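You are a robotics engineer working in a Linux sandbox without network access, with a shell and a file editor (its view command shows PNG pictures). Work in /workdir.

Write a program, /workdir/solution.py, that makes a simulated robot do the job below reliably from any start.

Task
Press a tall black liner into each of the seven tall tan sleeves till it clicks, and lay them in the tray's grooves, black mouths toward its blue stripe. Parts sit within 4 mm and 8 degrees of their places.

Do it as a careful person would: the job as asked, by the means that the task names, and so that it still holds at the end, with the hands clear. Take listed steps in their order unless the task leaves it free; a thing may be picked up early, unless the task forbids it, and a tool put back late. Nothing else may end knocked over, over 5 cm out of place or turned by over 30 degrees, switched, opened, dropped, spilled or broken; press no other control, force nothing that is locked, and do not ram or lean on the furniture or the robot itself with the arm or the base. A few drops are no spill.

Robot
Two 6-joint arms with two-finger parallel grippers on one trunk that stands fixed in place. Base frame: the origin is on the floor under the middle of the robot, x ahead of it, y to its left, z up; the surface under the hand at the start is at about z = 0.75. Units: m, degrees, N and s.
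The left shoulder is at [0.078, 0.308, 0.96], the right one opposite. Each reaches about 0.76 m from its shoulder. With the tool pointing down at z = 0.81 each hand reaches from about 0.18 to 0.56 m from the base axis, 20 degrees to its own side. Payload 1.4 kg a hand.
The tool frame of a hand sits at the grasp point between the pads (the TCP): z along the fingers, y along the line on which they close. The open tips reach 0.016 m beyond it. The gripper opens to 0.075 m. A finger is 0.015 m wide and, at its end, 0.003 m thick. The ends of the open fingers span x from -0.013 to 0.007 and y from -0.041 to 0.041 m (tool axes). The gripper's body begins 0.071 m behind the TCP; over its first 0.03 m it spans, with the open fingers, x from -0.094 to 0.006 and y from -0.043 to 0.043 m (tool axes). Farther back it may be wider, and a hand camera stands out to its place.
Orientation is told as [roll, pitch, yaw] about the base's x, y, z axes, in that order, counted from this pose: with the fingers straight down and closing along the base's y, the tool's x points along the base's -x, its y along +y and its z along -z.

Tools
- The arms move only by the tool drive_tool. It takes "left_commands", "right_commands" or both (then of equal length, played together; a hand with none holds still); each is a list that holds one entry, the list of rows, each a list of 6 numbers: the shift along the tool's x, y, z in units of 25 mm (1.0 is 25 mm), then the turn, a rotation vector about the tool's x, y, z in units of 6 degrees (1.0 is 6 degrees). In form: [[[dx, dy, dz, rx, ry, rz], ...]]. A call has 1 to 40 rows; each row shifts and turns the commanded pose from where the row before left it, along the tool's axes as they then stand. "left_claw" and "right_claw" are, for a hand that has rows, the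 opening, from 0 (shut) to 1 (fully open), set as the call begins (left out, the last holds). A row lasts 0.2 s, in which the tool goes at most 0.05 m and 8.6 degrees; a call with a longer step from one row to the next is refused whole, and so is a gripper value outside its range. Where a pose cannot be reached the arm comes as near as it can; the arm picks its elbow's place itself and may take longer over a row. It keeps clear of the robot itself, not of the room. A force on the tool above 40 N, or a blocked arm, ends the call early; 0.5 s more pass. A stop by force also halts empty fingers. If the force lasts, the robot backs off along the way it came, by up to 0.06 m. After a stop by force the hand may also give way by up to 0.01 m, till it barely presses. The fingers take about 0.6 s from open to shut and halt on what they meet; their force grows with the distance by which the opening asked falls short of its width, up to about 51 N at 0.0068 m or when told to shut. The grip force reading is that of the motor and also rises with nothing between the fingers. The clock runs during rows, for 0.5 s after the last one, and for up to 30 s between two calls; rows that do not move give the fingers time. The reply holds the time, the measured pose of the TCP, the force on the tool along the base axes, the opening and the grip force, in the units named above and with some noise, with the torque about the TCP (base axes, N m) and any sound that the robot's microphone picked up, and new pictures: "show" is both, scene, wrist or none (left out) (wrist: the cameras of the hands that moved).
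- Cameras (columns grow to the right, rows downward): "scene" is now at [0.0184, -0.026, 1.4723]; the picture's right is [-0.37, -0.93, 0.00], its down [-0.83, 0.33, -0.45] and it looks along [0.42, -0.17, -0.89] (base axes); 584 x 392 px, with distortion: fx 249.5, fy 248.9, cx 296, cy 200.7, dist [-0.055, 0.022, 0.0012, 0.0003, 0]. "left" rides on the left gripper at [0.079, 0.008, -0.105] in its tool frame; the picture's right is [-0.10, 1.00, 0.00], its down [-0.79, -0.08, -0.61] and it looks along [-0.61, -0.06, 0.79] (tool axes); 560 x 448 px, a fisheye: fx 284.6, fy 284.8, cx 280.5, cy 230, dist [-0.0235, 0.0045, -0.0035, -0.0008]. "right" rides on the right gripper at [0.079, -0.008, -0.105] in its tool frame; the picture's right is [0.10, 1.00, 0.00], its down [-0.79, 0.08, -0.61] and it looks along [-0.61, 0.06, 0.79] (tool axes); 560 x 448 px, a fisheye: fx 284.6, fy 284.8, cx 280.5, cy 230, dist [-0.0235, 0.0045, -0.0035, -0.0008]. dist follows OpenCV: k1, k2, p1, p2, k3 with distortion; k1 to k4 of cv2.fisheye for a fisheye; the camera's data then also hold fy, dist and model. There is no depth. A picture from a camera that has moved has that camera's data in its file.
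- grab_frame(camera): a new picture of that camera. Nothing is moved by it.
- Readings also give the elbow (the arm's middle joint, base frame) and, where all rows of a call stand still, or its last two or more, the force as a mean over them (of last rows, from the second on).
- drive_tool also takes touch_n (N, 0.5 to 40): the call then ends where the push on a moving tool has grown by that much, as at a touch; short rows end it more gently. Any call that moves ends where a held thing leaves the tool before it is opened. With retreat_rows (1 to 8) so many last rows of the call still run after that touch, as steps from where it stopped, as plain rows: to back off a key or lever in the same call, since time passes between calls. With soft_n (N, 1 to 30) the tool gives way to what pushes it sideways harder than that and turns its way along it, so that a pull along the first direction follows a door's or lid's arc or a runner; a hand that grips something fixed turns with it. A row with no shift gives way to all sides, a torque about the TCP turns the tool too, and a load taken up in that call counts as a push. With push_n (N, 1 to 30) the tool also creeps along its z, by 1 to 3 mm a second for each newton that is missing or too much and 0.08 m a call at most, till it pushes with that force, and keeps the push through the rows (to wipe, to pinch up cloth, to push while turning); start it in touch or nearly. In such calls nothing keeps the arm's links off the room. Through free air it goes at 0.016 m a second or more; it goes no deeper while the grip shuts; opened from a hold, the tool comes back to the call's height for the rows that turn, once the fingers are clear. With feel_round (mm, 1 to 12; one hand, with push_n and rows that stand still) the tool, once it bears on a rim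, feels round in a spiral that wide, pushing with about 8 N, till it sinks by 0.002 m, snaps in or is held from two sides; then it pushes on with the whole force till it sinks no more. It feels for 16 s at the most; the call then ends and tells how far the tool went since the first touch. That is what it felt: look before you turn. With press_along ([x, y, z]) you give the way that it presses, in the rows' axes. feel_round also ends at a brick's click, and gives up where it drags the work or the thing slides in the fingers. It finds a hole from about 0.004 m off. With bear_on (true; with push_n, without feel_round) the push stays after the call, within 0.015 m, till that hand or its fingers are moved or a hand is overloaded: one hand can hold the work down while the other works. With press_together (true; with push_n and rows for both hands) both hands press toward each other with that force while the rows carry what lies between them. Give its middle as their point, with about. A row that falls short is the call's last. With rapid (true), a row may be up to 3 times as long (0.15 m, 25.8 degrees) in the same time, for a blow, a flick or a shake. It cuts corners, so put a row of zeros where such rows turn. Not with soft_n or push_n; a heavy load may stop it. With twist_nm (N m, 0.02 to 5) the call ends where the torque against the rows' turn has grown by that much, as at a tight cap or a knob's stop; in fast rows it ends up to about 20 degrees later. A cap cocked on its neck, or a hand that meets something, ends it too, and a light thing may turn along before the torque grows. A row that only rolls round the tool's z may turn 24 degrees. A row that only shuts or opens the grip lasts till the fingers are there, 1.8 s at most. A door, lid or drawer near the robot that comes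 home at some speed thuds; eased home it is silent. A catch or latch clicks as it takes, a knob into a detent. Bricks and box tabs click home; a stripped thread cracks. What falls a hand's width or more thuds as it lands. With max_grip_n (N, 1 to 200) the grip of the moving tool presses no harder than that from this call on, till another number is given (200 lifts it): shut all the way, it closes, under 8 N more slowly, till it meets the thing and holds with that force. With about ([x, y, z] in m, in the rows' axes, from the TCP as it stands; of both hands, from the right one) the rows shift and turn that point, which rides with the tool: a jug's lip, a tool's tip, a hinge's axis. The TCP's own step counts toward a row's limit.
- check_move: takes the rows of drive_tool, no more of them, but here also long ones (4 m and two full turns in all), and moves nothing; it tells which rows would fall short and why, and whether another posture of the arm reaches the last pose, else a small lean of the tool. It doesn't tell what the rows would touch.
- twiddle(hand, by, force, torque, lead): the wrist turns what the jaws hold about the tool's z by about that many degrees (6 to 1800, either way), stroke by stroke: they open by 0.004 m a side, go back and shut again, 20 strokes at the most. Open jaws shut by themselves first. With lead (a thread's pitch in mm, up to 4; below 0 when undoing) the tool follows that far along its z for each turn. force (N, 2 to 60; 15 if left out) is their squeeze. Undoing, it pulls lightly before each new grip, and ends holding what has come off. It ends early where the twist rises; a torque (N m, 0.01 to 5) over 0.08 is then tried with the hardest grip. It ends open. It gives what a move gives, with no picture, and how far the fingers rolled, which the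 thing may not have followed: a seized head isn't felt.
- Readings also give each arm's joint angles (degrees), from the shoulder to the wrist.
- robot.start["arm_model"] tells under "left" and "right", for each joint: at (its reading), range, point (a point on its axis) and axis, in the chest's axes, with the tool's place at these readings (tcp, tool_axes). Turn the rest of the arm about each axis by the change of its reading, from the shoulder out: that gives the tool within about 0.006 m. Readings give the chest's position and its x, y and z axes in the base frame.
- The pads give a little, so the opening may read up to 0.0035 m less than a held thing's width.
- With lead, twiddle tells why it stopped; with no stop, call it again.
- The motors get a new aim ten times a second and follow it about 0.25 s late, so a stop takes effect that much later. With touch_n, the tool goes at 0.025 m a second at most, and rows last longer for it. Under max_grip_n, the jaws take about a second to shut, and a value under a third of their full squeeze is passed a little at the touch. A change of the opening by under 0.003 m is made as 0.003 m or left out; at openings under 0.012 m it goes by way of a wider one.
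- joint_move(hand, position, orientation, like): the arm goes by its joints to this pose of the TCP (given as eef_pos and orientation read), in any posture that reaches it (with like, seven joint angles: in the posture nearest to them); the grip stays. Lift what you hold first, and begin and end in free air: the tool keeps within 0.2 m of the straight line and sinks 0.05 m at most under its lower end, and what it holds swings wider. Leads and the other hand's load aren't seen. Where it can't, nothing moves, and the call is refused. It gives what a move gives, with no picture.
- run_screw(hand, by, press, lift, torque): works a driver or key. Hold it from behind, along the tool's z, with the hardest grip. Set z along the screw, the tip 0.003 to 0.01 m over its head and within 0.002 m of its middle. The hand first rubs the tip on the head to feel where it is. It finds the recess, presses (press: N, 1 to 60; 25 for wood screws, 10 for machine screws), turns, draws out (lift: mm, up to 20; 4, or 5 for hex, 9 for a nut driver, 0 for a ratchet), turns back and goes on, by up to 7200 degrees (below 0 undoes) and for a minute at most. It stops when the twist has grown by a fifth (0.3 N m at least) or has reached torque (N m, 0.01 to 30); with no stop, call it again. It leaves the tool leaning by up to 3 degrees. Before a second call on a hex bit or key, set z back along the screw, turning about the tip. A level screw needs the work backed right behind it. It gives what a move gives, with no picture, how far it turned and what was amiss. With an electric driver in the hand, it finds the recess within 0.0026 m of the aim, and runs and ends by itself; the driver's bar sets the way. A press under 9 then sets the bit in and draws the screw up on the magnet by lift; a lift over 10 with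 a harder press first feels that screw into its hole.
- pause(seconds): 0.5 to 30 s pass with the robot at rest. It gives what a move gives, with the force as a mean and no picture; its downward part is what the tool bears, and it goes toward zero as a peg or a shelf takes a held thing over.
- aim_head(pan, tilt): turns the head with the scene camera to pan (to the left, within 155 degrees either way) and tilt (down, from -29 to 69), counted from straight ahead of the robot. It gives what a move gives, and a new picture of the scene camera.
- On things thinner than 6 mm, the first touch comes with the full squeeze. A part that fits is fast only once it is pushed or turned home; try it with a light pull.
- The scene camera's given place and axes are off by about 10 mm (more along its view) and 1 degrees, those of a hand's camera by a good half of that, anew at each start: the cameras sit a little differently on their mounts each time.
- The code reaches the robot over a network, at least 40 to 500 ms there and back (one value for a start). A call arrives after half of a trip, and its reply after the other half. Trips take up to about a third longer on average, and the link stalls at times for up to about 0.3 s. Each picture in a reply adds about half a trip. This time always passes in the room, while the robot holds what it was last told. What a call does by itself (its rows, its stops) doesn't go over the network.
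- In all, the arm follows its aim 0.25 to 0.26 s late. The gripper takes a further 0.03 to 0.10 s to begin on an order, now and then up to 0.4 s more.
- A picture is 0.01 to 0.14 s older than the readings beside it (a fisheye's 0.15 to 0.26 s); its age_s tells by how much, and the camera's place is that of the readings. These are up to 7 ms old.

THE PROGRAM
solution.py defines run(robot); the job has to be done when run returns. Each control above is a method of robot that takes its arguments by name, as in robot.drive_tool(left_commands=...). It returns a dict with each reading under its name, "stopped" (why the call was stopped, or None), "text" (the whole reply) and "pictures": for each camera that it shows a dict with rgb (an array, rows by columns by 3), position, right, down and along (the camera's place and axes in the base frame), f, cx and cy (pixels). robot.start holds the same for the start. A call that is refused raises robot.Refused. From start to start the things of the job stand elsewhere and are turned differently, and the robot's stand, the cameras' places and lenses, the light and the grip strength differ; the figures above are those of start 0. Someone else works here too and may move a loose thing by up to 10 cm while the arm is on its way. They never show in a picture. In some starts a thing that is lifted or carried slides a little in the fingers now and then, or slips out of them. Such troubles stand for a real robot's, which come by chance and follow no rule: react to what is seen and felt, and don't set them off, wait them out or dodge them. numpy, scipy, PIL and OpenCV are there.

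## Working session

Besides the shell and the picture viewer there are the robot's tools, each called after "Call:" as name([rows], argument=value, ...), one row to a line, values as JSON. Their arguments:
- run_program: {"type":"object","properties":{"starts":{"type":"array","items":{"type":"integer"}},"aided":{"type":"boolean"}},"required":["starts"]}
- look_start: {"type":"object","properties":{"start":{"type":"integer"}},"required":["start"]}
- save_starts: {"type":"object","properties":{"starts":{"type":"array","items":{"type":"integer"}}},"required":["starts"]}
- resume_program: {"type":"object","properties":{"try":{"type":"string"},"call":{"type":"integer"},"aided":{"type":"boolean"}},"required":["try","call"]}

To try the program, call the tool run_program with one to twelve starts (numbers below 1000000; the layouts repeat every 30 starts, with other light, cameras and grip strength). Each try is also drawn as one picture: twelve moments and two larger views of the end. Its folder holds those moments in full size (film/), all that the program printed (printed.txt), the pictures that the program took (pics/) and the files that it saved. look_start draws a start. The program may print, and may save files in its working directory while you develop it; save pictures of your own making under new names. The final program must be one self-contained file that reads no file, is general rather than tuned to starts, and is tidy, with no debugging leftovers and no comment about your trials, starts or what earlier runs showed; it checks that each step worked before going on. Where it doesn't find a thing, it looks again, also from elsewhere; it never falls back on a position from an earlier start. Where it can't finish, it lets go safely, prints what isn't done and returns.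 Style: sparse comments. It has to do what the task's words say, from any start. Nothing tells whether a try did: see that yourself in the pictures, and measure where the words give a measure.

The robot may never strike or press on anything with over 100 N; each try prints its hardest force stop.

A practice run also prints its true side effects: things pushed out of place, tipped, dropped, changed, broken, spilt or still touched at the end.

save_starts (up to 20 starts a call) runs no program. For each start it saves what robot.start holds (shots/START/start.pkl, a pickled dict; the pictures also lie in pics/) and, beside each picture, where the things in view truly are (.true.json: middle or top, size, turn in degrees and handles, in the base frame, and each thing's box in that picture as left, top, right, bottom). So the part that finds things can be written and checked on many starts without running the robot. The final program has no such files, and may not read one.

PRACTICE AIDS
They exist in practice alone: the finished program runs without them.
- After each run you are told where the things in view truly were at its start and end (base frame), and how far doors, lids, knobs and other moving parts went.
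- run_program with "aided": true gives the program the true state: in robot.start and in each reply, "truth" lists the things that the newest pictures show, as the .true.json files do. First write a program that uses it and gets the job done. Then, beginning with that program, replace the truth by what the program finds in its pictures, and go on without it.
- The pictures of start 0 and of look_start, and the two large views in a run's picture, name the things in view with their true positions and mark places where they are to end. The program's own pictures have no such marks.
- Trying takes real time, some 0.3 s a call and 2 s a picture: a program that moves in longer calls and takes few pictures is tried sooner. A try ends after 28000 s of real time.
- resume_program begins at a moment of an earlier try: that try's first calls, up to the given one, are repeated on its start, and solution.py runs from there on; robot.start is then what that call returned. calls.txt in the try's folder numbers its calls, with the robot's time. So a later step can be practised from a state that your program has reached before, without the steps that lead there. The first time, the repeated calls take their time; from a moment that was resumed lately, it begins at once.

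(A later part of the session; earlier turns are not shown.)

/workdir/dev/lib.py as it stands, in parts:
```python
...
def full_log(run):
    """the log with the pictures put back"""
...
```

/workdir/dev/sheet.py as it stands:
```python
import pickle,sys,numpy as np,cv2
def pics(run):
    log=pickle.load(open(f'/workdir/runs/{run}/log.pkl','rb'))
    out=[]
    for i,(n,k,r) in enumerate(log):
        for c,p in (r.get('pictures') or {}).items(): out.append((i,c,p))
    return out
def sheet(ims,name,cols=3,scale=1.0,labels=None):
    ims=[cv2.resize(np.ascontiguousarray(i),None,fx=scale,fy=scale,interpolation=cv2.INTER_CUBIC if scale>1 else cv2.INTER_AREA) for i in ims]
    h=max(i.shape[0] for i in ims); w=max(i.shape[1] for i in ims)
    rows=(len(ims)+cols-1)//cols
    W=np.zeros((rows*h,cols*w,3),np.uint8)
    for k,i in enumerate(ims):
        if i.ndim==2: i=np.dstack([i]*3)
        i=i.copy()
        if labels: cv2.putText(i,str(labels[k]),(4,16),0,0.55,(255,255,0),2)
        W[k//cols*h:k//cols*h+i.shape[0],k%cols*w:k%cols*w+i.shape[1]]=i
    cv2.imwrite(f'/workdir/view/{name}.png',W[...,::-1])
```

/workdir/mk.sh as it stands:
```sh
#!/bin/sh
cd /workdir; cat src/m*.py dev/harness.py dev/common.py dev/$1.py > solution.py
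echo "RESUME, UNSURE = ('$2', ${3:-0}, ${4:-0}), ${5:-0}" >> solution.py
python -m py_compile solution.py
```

```bash
cd /workdir; d=$(ls -d runs/* | tail -1); echo $d; wc $d/out.txt; grep -v ' look ' $d/out.txt | cut -c1-220 | head -90
```

```text
runs/024_start0
  40  268 2221 runs/024_start0/out.txt
--- step at call 19 clock 95.8 cpu 10
[19] fetch 0.38 right sleeve [435.85, 14.1, 783.57] [0.0, -0.0, 1.0] grip [-0.5, -0.0, -0.87] [7.56, 0.0, 20.11] 0.02 [57.02, 53.42, -12.72, 45.75, -29.77, -94.4]
[21] confirmed sleeve [1.0, 0.9] [-0.78, -0.47, 0.04] 0.6666667
[27] down [0.13, 0.66, -0.75]
[28] closed 0.02
[29] held True [0.6, 0.83] [-3.18, -0.03, 19.79] [0.52, -0.0, -0.85]
      truth sleeve [0.428, 0.023, 0.825] tilt 1 yaw -89.0
      truth e tray [0.458, 0.102, 0.758] tilt 0 yaw -89.0
--- step at call 29 clock 127.4 cpu 14
[29] deliver 0.11 [434.61, -97.53, 787.0] [0.0, 0.0, 1.0] [11.94, 43.6, 7.62, 38.05, 31.18, 91.19]
Traceback (most recent call last):
  File "solution.py", line 1927, in run
    team.go_on(UNSURE) if robot.start['clock'] > 0 else team.work()
                                                        ~~~~~~~~~^^
  File "solution.py", line 1755, in work
    self.go_on(unsure)
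    ~~~~~~~~~~^^^^^^^^
  File "solution.py", line 1766, in go_on
    unsure = not self.step()
                 ~~~~~~~~~^^
  File "solution.py", line 1911, in spied
    return step()
  File "solution.py", line 1728, in step
    self.deliver(self.holder())
    ~~~~~~~~~~~~^^^^^^^^^^^^^^^
  File "solution.py", line 1711, in deliver
    if not self.enter(arm, place, T):
           ~~~~~~~~~~^^^^^^^^^^^^^^^
  File "solution.py", line 1592, in enter
    sign = (-1, 1)[np.argmin(self.entries(arm, T, place.part(), place.depth, arm.width + 0.009))]
                             ~~~~~~~~~~~~^^^^^^^^^^^^^^^^^^^^^^^^^^^^^^^^^^^^^^^^^^^^^^^^^^^^^^
  File "solution.py", line 1418, in entries
    return np.array([arm.appraise(shifted(tipped(T, tip, angle), (depth - 0.006) * UP), opening, rise=0.035)
                     ~~~~~~~~~~~~^^^^^^^^^^^^^^^^^^^^^^^^^^^^^^^^^^^^^^^^^^^^^^^^^^^^^^^^^^^^^^^^^^^^^^^^^^^
  File "solution.py", line 1117, in appraise
    cost[ok] += np.where(gaps.min(-1, initial=1) > 0, 0.3 * np.log1p(crowding) + 0.3 * crowding.clip(0, 50) ** 0.5, np.inf)
    ~~~~^^^^
TypeError: 'numpy.float64' object does not support item assignment
```

```bash
cd /workdir; sed -i 's/self.entries(arm, T, place.part()/self.entries(arm, T[None], place.part()/' src/m7_job.py; ./mk.sh x10 024_start0 29 0
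```

```text
(no output)
```

Call:
resume_program(try="024_start0", call=29, aided=true)

```text
start 0: the program ran to its end; ended at 852 s after 239 calls; force stops 0; side effects: tall sleeve is still touched; picture: runs/025_start0/film.png
truly, at the start (base frame, m): striped grooved tray middle [0.238, -0.129, 0.756], turned -91.0 degrees; tall tan sleeve middle [0.503, 0.184, 0.783], turned -89.0 degrees; tall tan sleeve middle [0.507, 0.13, 0.783], turned -89.0 degrees; tall tan sleeve middle [0.503, 0.076, 0.783], turned -89.0 degrees; tall tan sleeve middle [0.507, 0.022, 0.783], turned -89.0 degrees; tall tan sleeve middle [0.429, 0.022, 0.783], turned -89.0 degrees; tall tan sleeve middle [0.431, 0.165, 0.766], turned -80.0 degrees; tall tan sleeve middle [0.432, 0.101, 0.766], turned -95.0 degrees; tall black liner middle [0.491, -0.065, 0.76], turned -79.0 degrees; tall black liner middle [0.34, -0.117, 0.761], turned -140.0 degrees; tall black liner middle [0.523, -0.35, 0.76], turned -53.0 degrees; tall black liner middle [0.59, -0.346, 0.761], turned -127.0 degrees; tall black liner middle [0.333, -0.219, 0.761], turned -95.0 degrees; tall black liner middle [0.522, -0.139, 0.761], turned -167.0 degrees; tall black liner middle [0.395, -0.449, 0.761], turned -4.0 degrees; liner rack middle [0.44, -0.275, 0.758], turned -90.0 degrees
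truly, at the end (base frame, m): striped grooved tray middle [0.237, -0.127, 0.756], turned -91.0 degrees; tall tan sleeve middle [0.503, 0.184, 0.783], turned -89.0 degrees; tall tan sleeve middle [0.507, 0.13, 0.783], turned -89.0 degrees; tall tan sleeve middle [0.503, 0.076, 0.783], turned -89.0 degrees; tall tan sleeve middle [0.279, -0.4, 1.026], turned 83.0 degrees; tall tan sleeve middle [0.239, -0.082, 0.766], turned 89.0 degrees; tall tan sleeve middle [0.431, 0.165, 0.766], turned -80.0 degrees; tall tan sleeve middle [0.432, 0.101, 0.766], turned -95.0 degrees; tall black liner middle [0.491, -0.065, 0.76], turned -79.0 degrees; tall black liner middle [0.349, -0.128, 0.76], turned -53.0 degrees; tall black liner middle [0.523, -0.35, 0.76], turned -53.0 degrees; tall black liner middle [0.59, -0.346, 0.761], turned -127.0 degrees; tall black liner middle [0.275, -0.399, 1.028], turned -106.0 degrees; tall black liner middle [0.522, -0.139, 0.761], turned -167.0 degrees; tall black liner middle [0.234, -0.082, 0.766], turned -91.0 degrees; green hose plug middle [0.235, -0.524, 0.756], turned -178.0 degrees
```

```bash
cd /workdir; d=$(ls -d runs/* | tail -1); echo $d; wc $d/out.txt; grep -v ' look ' $d/out.txt | cut -c1-200 | head -80
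```

```text
runs/025_start0
  277  3518 20389 runs/025_start0/out.txt
--- step at call 29 clock 127.4 cpu 0
[29] deliver 0.11 [434.61, -97.53, 787.0] [0.0, 0.0, 1.0] [11.94, 43.6, 7.62, 38.05, 31.18, 91.19]
[31] held True [0.6, 1.0] [-2.61, -0.06, 18.61] [0.53, -0.01, -0.85]
[32] held True [0.5, 1.0] [-2.58, -0.05, 18.32] [0.53, -0.01, -0.85]
[39] entry [-2.52, 0.12, 4.7] [-0.79, -0.37, 0.14] [-0.15, -0.22, -0.15] [-0.58, -0.14, -4.57] [-1.03, -0.22, -4.63]
[41] held True [0.6, 1.0] [-2.73, -0.06, 18.34] [0.53, -0.01, -0.85]
[46] entry [-4.08, -0.75, 4.71] [-3.96, -1.12, -0.91] [-0.88, -0.44, -1.65] [-1.42, -0.49, -5.9] [-1.73, -0.45, -5.96]
[49] confirmed sleeve [1.0, 1.0] [0.37, 0.23, 0.07] 0.6666667
      truth sleeve [0.43, -0.09, 0.787] tilt 0 yaw 40.0
      truth r rack [0.44, -0.275, 0.758] tilt 0 yaw -90.0
--- step at call 49 clock 180.8 cpu 2
[49] fetch 1.7 right liner [392.96, -455.09, 760.51] [-0.99, 0.13, 0.06] grip [-0.79, -0.0, -0.62] [10.42, 0.0, 15.67] 0.02 [-28.1, 21.57, 48.31, -13.26, 11.22, -18.43]
[50] confirmed liner [1.0, 0.86] [-0.11, -1.64, 0.04] 0.9134406
[54] down [1.56, -1.67, 1.46]
[55] closed 0.02
[56] held True [0.46, 1.0] [-7.95, -0.01, 17.1] [0.8, 0.0, -0.6]
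      truth  liner [0.396, -0.449, 0.808] tilt 88 yaw 2.0
--- step at call 56 clock 196.0 cpu 3
[56] deliver 0.3 [434.8, -97.41, 827.3] [0.0, 0.0, 1.0] [53.8, 45.13, 8.56, 38.59, -53.28, -85.57]
[58] held True [0.5, 1.0] [-8.08, -0.03, 17.71] [0.8, 0.0, -0.6]
[59] held True [0.46, 1.0] [-8.02, 0.01, 17.55] [0.8, 0.0, -0.6]
[64] entry [-4.05, -0.8, 5.06] [-4.47, 0.97, -1.25] [5.05, -2.58, -7.41] [1.29, 0.08, -11.37] [-0.19, -0.63, -18.09]
[67] confirmed case [0.77, 0.75] [-0.48, 0.11, 0.04] 0.6666667
      truth  liner [0.43, -0.09, 0.793] tilt 0 yaw 144.0
--- step at call 67 clock 224.4 cpu 4
[69] confirmed case [0.71, 0.65] [0.2, -0.62, 0.0] 0.6666667
[74] down [0.01, -0.86, -1.99]
[77] pressed 12 [0.3, -0.5, 13.1] {'snap'}
--- step at call 79 clock 249.5 cpu 4
[79] fetch 7.67 right case [434.33, -98.04, 788.35] [0.01, -0.01, 1.0] grip [-0.87, -0.0, -0.5] [11.36, 0.0, 25.3] 0.02 [17.25, 25.81, 48.08, -36.63, 37.1, -24.54]
[80] confirmed case [0.71, 0.75] [0.4, 1.49, 0.12] 0.6666667
[84] down [0.19, -0.32, -1.1]
[85] closed 0.02
[86] held False [0.71, 0.3] [16.39, 0.0, 22.93] [-0.87, -0.0, -0.5]
      truth sleeve [0.43, -0.091, 0.83] tilt 1 yaw 39.0
      truth  liner [0.43, -0.091, 0.834] tilt 1 yaw 144.0
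--- step at call 86 clock 266.5 cpu 5
[86] deliver 5.25 [324.0, -356.0, 761.5] [-0.17, -0.98, 0.0] [-39.3, 37.48, 30.08, 38.09, 24.17, 56.33]
[88] held True [0.71, 1.0] [16.27, -0.02, 21.74] [-0.86, 0.0, -0.5]
[89] held True [0.71, 1.0] [16.26, -0.05, 21.77] [-0.86, -0.0, -0.5]
[93] down [0.07, -0.18, -1.47]
[96] confirmed case [1.0, 1.0] [-0.17, -0.2, 0.14] 0.8
      truth sleeve [0.324, -0.35, 0.762] tilt 90 yaw 171.0
      truth  liner [0.324, -0.355, 0.762] tilt 90 yaw -9.0
--- step at call 96 clock 290.8 cpu 6
[96] fetch 2.02 right case [323.83, -356.2, 761.64] [-0.17, -0.99, -0.0] grip [-0.94, -0.0, 0.34] [11.9, 0.0, 0.12] 0.02 [9.77, 27.96, 40.61, 27.53, -19.39, -70.31]
[98] confirmed case [1.0, 1.0] [0.12, -1.06, 0.15] 0.6666667
[102] down [1.34, 0.11, 0.94]
[103] closed 0.02
[104] held True [0.54, 1.0] [-3.29, 0.0, 9.44] [0.94, -0.0, 0.33]
      truth sleeve [0.327, -0.349, 0.809] tilt 90 yaw 171.0
      truth  liner [0.326, -0.354, 0.809] tilt 90 yaw -8.0
--- step at call 104 clock 311.0 cpu 7
[104] deliver 1.64 [241.26, -133.22, 769.5] [-1.0, 0.04, 0.0] [32.27, 34.72, 26.33, 45.09, 10.7, 32.09]
[105] held True [0.54, 0.93] [-3.49, -0.03, 9.5] [0.94, -0.0, 0.33]
[106] held True [0.5, 0.71] [-1.96, 0.01, 5.44] [0.79, 0.0, 0.62]
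[109] down [0.77, -0.88, -8.74]
[112] confirmed case [1.0, 0.86] [-3.52, 0.75, 0.09] 0.8
      truth sleeve [0.235, -0.128, 0.769] tilt 83 yaw 100.0
      truth  liner [0.349, -0.128, 0.76] tilt 88 yaw -53.0
      truth  liner [0.231, -0.128, 0.77] tilt 83 yaw -94.0
--- step at call 112 clock 331.8 cpu 8
no case can be reached; looking again
surveyed 1 [('s', 515, 120), ('s', 513, 174), ('s', 513, 12), ('s', 441, 157), ('s', 511, 66), ('s', 441, 93), ('l', 495, -74), ('l', 335, -224), ('l', 526, -148), ('l', 522, -358), ('l', 589, -356), 
--- step at call 120 clock 362.4 cpu 11
[120] fetch 2.6 right case [237.54, -131.58, 769.64] [-0.99, 0.04, 0.1] grip [-0.94, -0.0, 0.34] [11.9, 0.0, 9.12] 0.02 [32.3, 37.91, 23.86, 49.87, 13.85, 30.82]
[122] confirmed case [1.0, 1.0] [0.07, -0.02, -0.0] 0.6666667
[126] down [-0.86, 1.05, -0.55]
[127] closed 0.02
[128] held True [0.39, 0.91] [-12.46, -0.04, 7.36] [0.93, 0.0, 0.36]
      truth sleeve [0.237, -0.128, 0.813] tilt 83 yaw 100.0
      truth  liner [0.232, -0.128, 0.814] tilt 83 yaw -93.0
--- step at call 128 clock 380.8 cpu 12
[128] deliver 1.34 [241.71, -87.88, 769.5] [-1.0, 0.04, 0.0] [39.52, 38.1, 20.13, 47.66, 13.54, 38.37]
[129] held True [0.43, 1.0] [-13.04, -0.03, 7.45] [0.94, 0.0, 0.33]
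[130] held True [0.43, 1.0] [-12.87, -0.01, 6.9] [0.95, -0.0, 0.31]
[133] down [0.25, -1.02, -0.33]
[136] confirmed case [0.86, 0.96] [0.86, 0.36, -0.04] 0.6666667
      truth sleeve [0.239, -0.082, 0.766] tilt 90 yaw 89.0
      truth  liner [0.234, -0.082, 0.766] tilt 90 yaw -91.0
```

```bash
cd /workdir; d=runs/025_start0; grep -v ' look ' $d/out.txt | cut -c1-170 | sed -n '81,135p'; grep ' look ' $d/out.txt | head -14
```

```text
--- step at call 136 clock 393.1 cpu 13
[136] fetch 0.51 right sleeve [513.45, 12.48, 783.45] [0.0, -0.0, 1.0] grip [-0.5, -0.0, -0.87] [7.56, 0.0, 20.11] 0.02 [22.91, 64.57, -33.34, 51.35, 29.76, 103.79]
[137] confirmed sleeve [1.0, 1.0] [0.15, 0.54, 0.0] 0.6666667
[143] down [-1.32, -2.53, -1.77]
[144] closed 0.02
[145] held True [0.5, 1.0] [-3.1, -0.03, 19.55] [0.51, -0.0, -0.86]
      truth sleeve [0.505, 0.02, 0.825] tilt 1 yaw -88.0
--- step at call 145 clock 411.1 cpu 15
[145] deliver 0.11 [434.63, -97.53, 787.0] [0.0, 0.0, 1.0] [12.17, 43.52, 7.95, 37.81, 30.87, 91.37]
[146] held True [0.6, 1.0] [-2.19, -0.03, 17.86] [0.52, -0.0, -0.86]
[147] held True [0.6, 1.0] [-1.93, -0.03, 17.22] [0.52, -0.0, -0.85]
[153] entry [-4.58, 0.1, 5.19] [-4.02, 0.16, 3.67] [2.15, 0.53, -1.39] [-0.01, 0.04, -5.17] [0.02, 0.02, -5.52]
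[156] confirmed sleeve [1.0, 1.0] [0.18, 0.75, 0.07] 0.6666667
--- step at call 156 clock 433.1 cpu 17
[156] fetch 2.22 left liner [334.84, -224.11, 760.48] [0.09, 1.0, 0.04] grip [-0.79, -0.0, -0.62] [10.42, 0.0, 15.67] 0.02 [-57.2, 63.5, -31.47, 31.05, -20.81, 36.43]
[158] confirmed liner [1.0, 1.0] [0.22, -0.77, -0.0] 0.8797191
[162] down [-0.31, -0.31, 2.03]
[163] closed 0.02
[164] held True [0.36, 1.0] [-7.86, 0.01, 15.04] [0.8, -0.0, -0.6]
      truth  liner [0.331, -0.218, 0.808] tilt 88 yaw -131.0
--- step at call 164 clock 454.6 cpu 18
[164] deliver 0.76 [434.72, -97.16, 827.3] [0.0, 0.0, 1.0] [-28.72, 62.3, -24.39, 43.61, -52.15, -100.02]
[166] held True [0.41, 1.0] [-7.75, 0.02, 15.03] [0.8, -0.0, -0.61]
[167] held True [0.45, 1.0] [-7.81, 0.02, 15.12] [0.8, -0.01, -0.61]
[172] entry [-3.78, 0.04, 4.76] [-3.66, -0.04, -3.93] [4.78, -0.34, -7.34] [1.25, -0.95, -14.29] [-1.46, -0.25, -19.26]
[175] confirmed case [0.79, 0.69] [0.75, 3.25, 0.03] 0.6666667
--- step at call 175 clock 484.7 cpu 19
[177] confirmed case [0.71, 0.75] [-0.29, -3.14, 0.0] 0.6666667
[181] down [0.72, -0.87, -2.97]
[188] pressed 28 [-2.3, -1.4, 27.2] {'snap'}
--- step at call 190 clock 514.5 cpu 19
[190] fetch 6.78 right case [435.11, -97.43, 788.34] [-0.0, -0.0, 1.0] grip [-0.71, -0.0, -0.71] [11.76, 0.0, 26.25] 0.02 [52.62, 45.6, 10.24, 34.15, -45.34, -87.81]
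[192] confirmed case [0.79, 0.91] [-1.06, 1.37, 0.0] 0.6666667
[196] down [0.02, -0.3, 0.57]
[197] closed 0.02
[198] held True [0.6, 1.0] [-2.62, 0.01, 33.57] [0.47, 0.0, -0.88]
      truth  liner [0.431, -0.089, 0.836] tilt 1 yaw 71.0
--- step at call 198 clock 535.0 cpu 20
[198] deliver inf [245.47, 1.63, 769.5] [-1.0, 0.04, 0.0] [87.02, 31.85, 36.49, 16.16, -61.78, 85.92]
no place for the case; looking again
surveyed 2 [('s', 516, 120), ('s', 514, 174), ('s', 442, 157), ('s', 511, 66), ('s', 441, 93), ('l', 496, -74), ('l', 526, -148), ('l', 523, -359), ('l', 590, -357), ('l'
      truth sleeve [0.279, -0.401, 1.025] tilt 57 yaw 84.0
      truth  liner [0.276, -0.399, 1.028] tilt 57 yaw -105.0
--- step at call 206 clock 568.5 cpu 23
[206] deliver inf [244.92, 1.46, 769.5] [-1.0, 0.04, 0.0] [87.12, 31.8, 36.58, 16.17, -61.78, 85.98]
no place for the case; looking again
surveyed 2 [('s', 516, 121), ('s', 514, 175), ('s', 441, 158), ('s', 512, 67), ('s', 441, 93), ('l', 496, -74), ('l', 526, -148), ('l', 523, -359), ('l', 589, -356), ('l'
--- step at call 213 clock 598.5 cpu 26
[213] deliver inf [244.94, 1.74, 769.5] [-1.0, 0.04, 0.0] [87.12, 31.88, 36.43, 16.35, -61.79, 86.1]
no place for the case; looking again
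surveyed 2 [('s', 516, 121), ('s', 513, 175), ('s', 441, 158), ('s', 512, 67), ('s', 441, 94), ('l', 496, -74), ('l', 526, -148), ('l', 523, -359), ('l', 590, -356), ('l'
--- step at call 219 clock 624.1 cpu 29
[219] deliver inf [244.97, 1.52, 769.5] [-1.0, 0.04, 0.0] [87.11, 31.81, 36.56, 16.18, -61.78, 85.98]
no place for the case; looking again
surveyed 2 [('s', 516, 120), ('s', 516, 173), ('s', 442, 157), ('s', 511, 67), ('s', 441, 93), ('l', 496, -74), ('l', 526, -148), ('l', 523, -359), ('l', 590, -356), ('l'
[31] look right {0: 199, 2: 20} [-0.02, -0.05, -0.01, 0.16, -0.15, -0.2] 
[32] look right {0: 185, 2: 24} [-0.19, -0.11, -0.05, 0.1, -0.15, -0.3] 
[41] look right {0: 187, 2: 21} [-0.19, 0.01, 0.02, 0.03, -0.17, -0.06] 
[49] look right {0: 214, 2: 26} [-0.05, 0.0, 0.02, -0.01, -0.02, 0.03] 
[50] look right {1: 133} [0.13, -0.0, -0.02, 0.01, 0.0, 0.01] 
[56] look right {1: 133} [0.06, -0.0, -0.0, -0.01, 0.01, -0.01] 
[58] look right {0: 87, 1: 142, 2: 9} [0.01, 0.01, 0.08, 0.19, 0.08, 0.28] 
[59] look right {0: 87, 1: 142, 2: 10} [0.03, -0.0, 0.06, 0.1, 0.04, 0.15] 
[67] look right {0: 64, 1: 142, 2: 24} [0.17, 0.02, 0.01, 0.05, 0.1, 0.14] 
[69] look right {0: 129, 1: 71, 2: 27} [0.03, -0.0, -0.02, 0.07, -0.16, -0.12] 
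[80] look right {2: 28} [0.08, -0.01, -0.06, -0.08, 0.03, 0.02] 
[86] look right {2: 32} [0.04, 0.03, -0.04, -0.05, -0.05, -0.01] 
[88] look right {0: 74, 1: 120} [0.03, 0.01, -0.02, -0.1, 0.01, 0.01] 
[89] look right {0: 66, 1: 107} [0.04, -0.01, -0.01, -0.07, -0.01, 0.0] 
```

```bash
cd /workdir/dev; cat > pic.py <<'E'
# usage: pic.py run "call call ..." [x y w h scale cols]   pictures by call number
from lib import *
run=sys.argv[1]; log=full_log(run); d=glob.glob(f'/workdir/runs/{run}*')[0]
first=int(open(d+'/out.txt').read().split('step at call ')[1].split()[0]) if log[0][2]['clock']>0 else 0
x,y,w,h,sc,cols=(list(map(float,sys.argv[3:9])) or [160,110,240,240,2,3])
ims=[];lab=[]
for n in sys.argv[2].split():
    for c,p in log[int(n)-first][2]['pictures'].items():
        ims.append((255*(p['rgb'][::-1,::-1][int(y):int(y+h),int(x):int(x+w)]/255.)**.8).astype(np.uint8)); lab.append(n+c[0])
sheet(ims,'a',int(cols),sc,lab)
E
python pic.py 025 "31 32 86 104 105 106"
```

```text
(no output)
```

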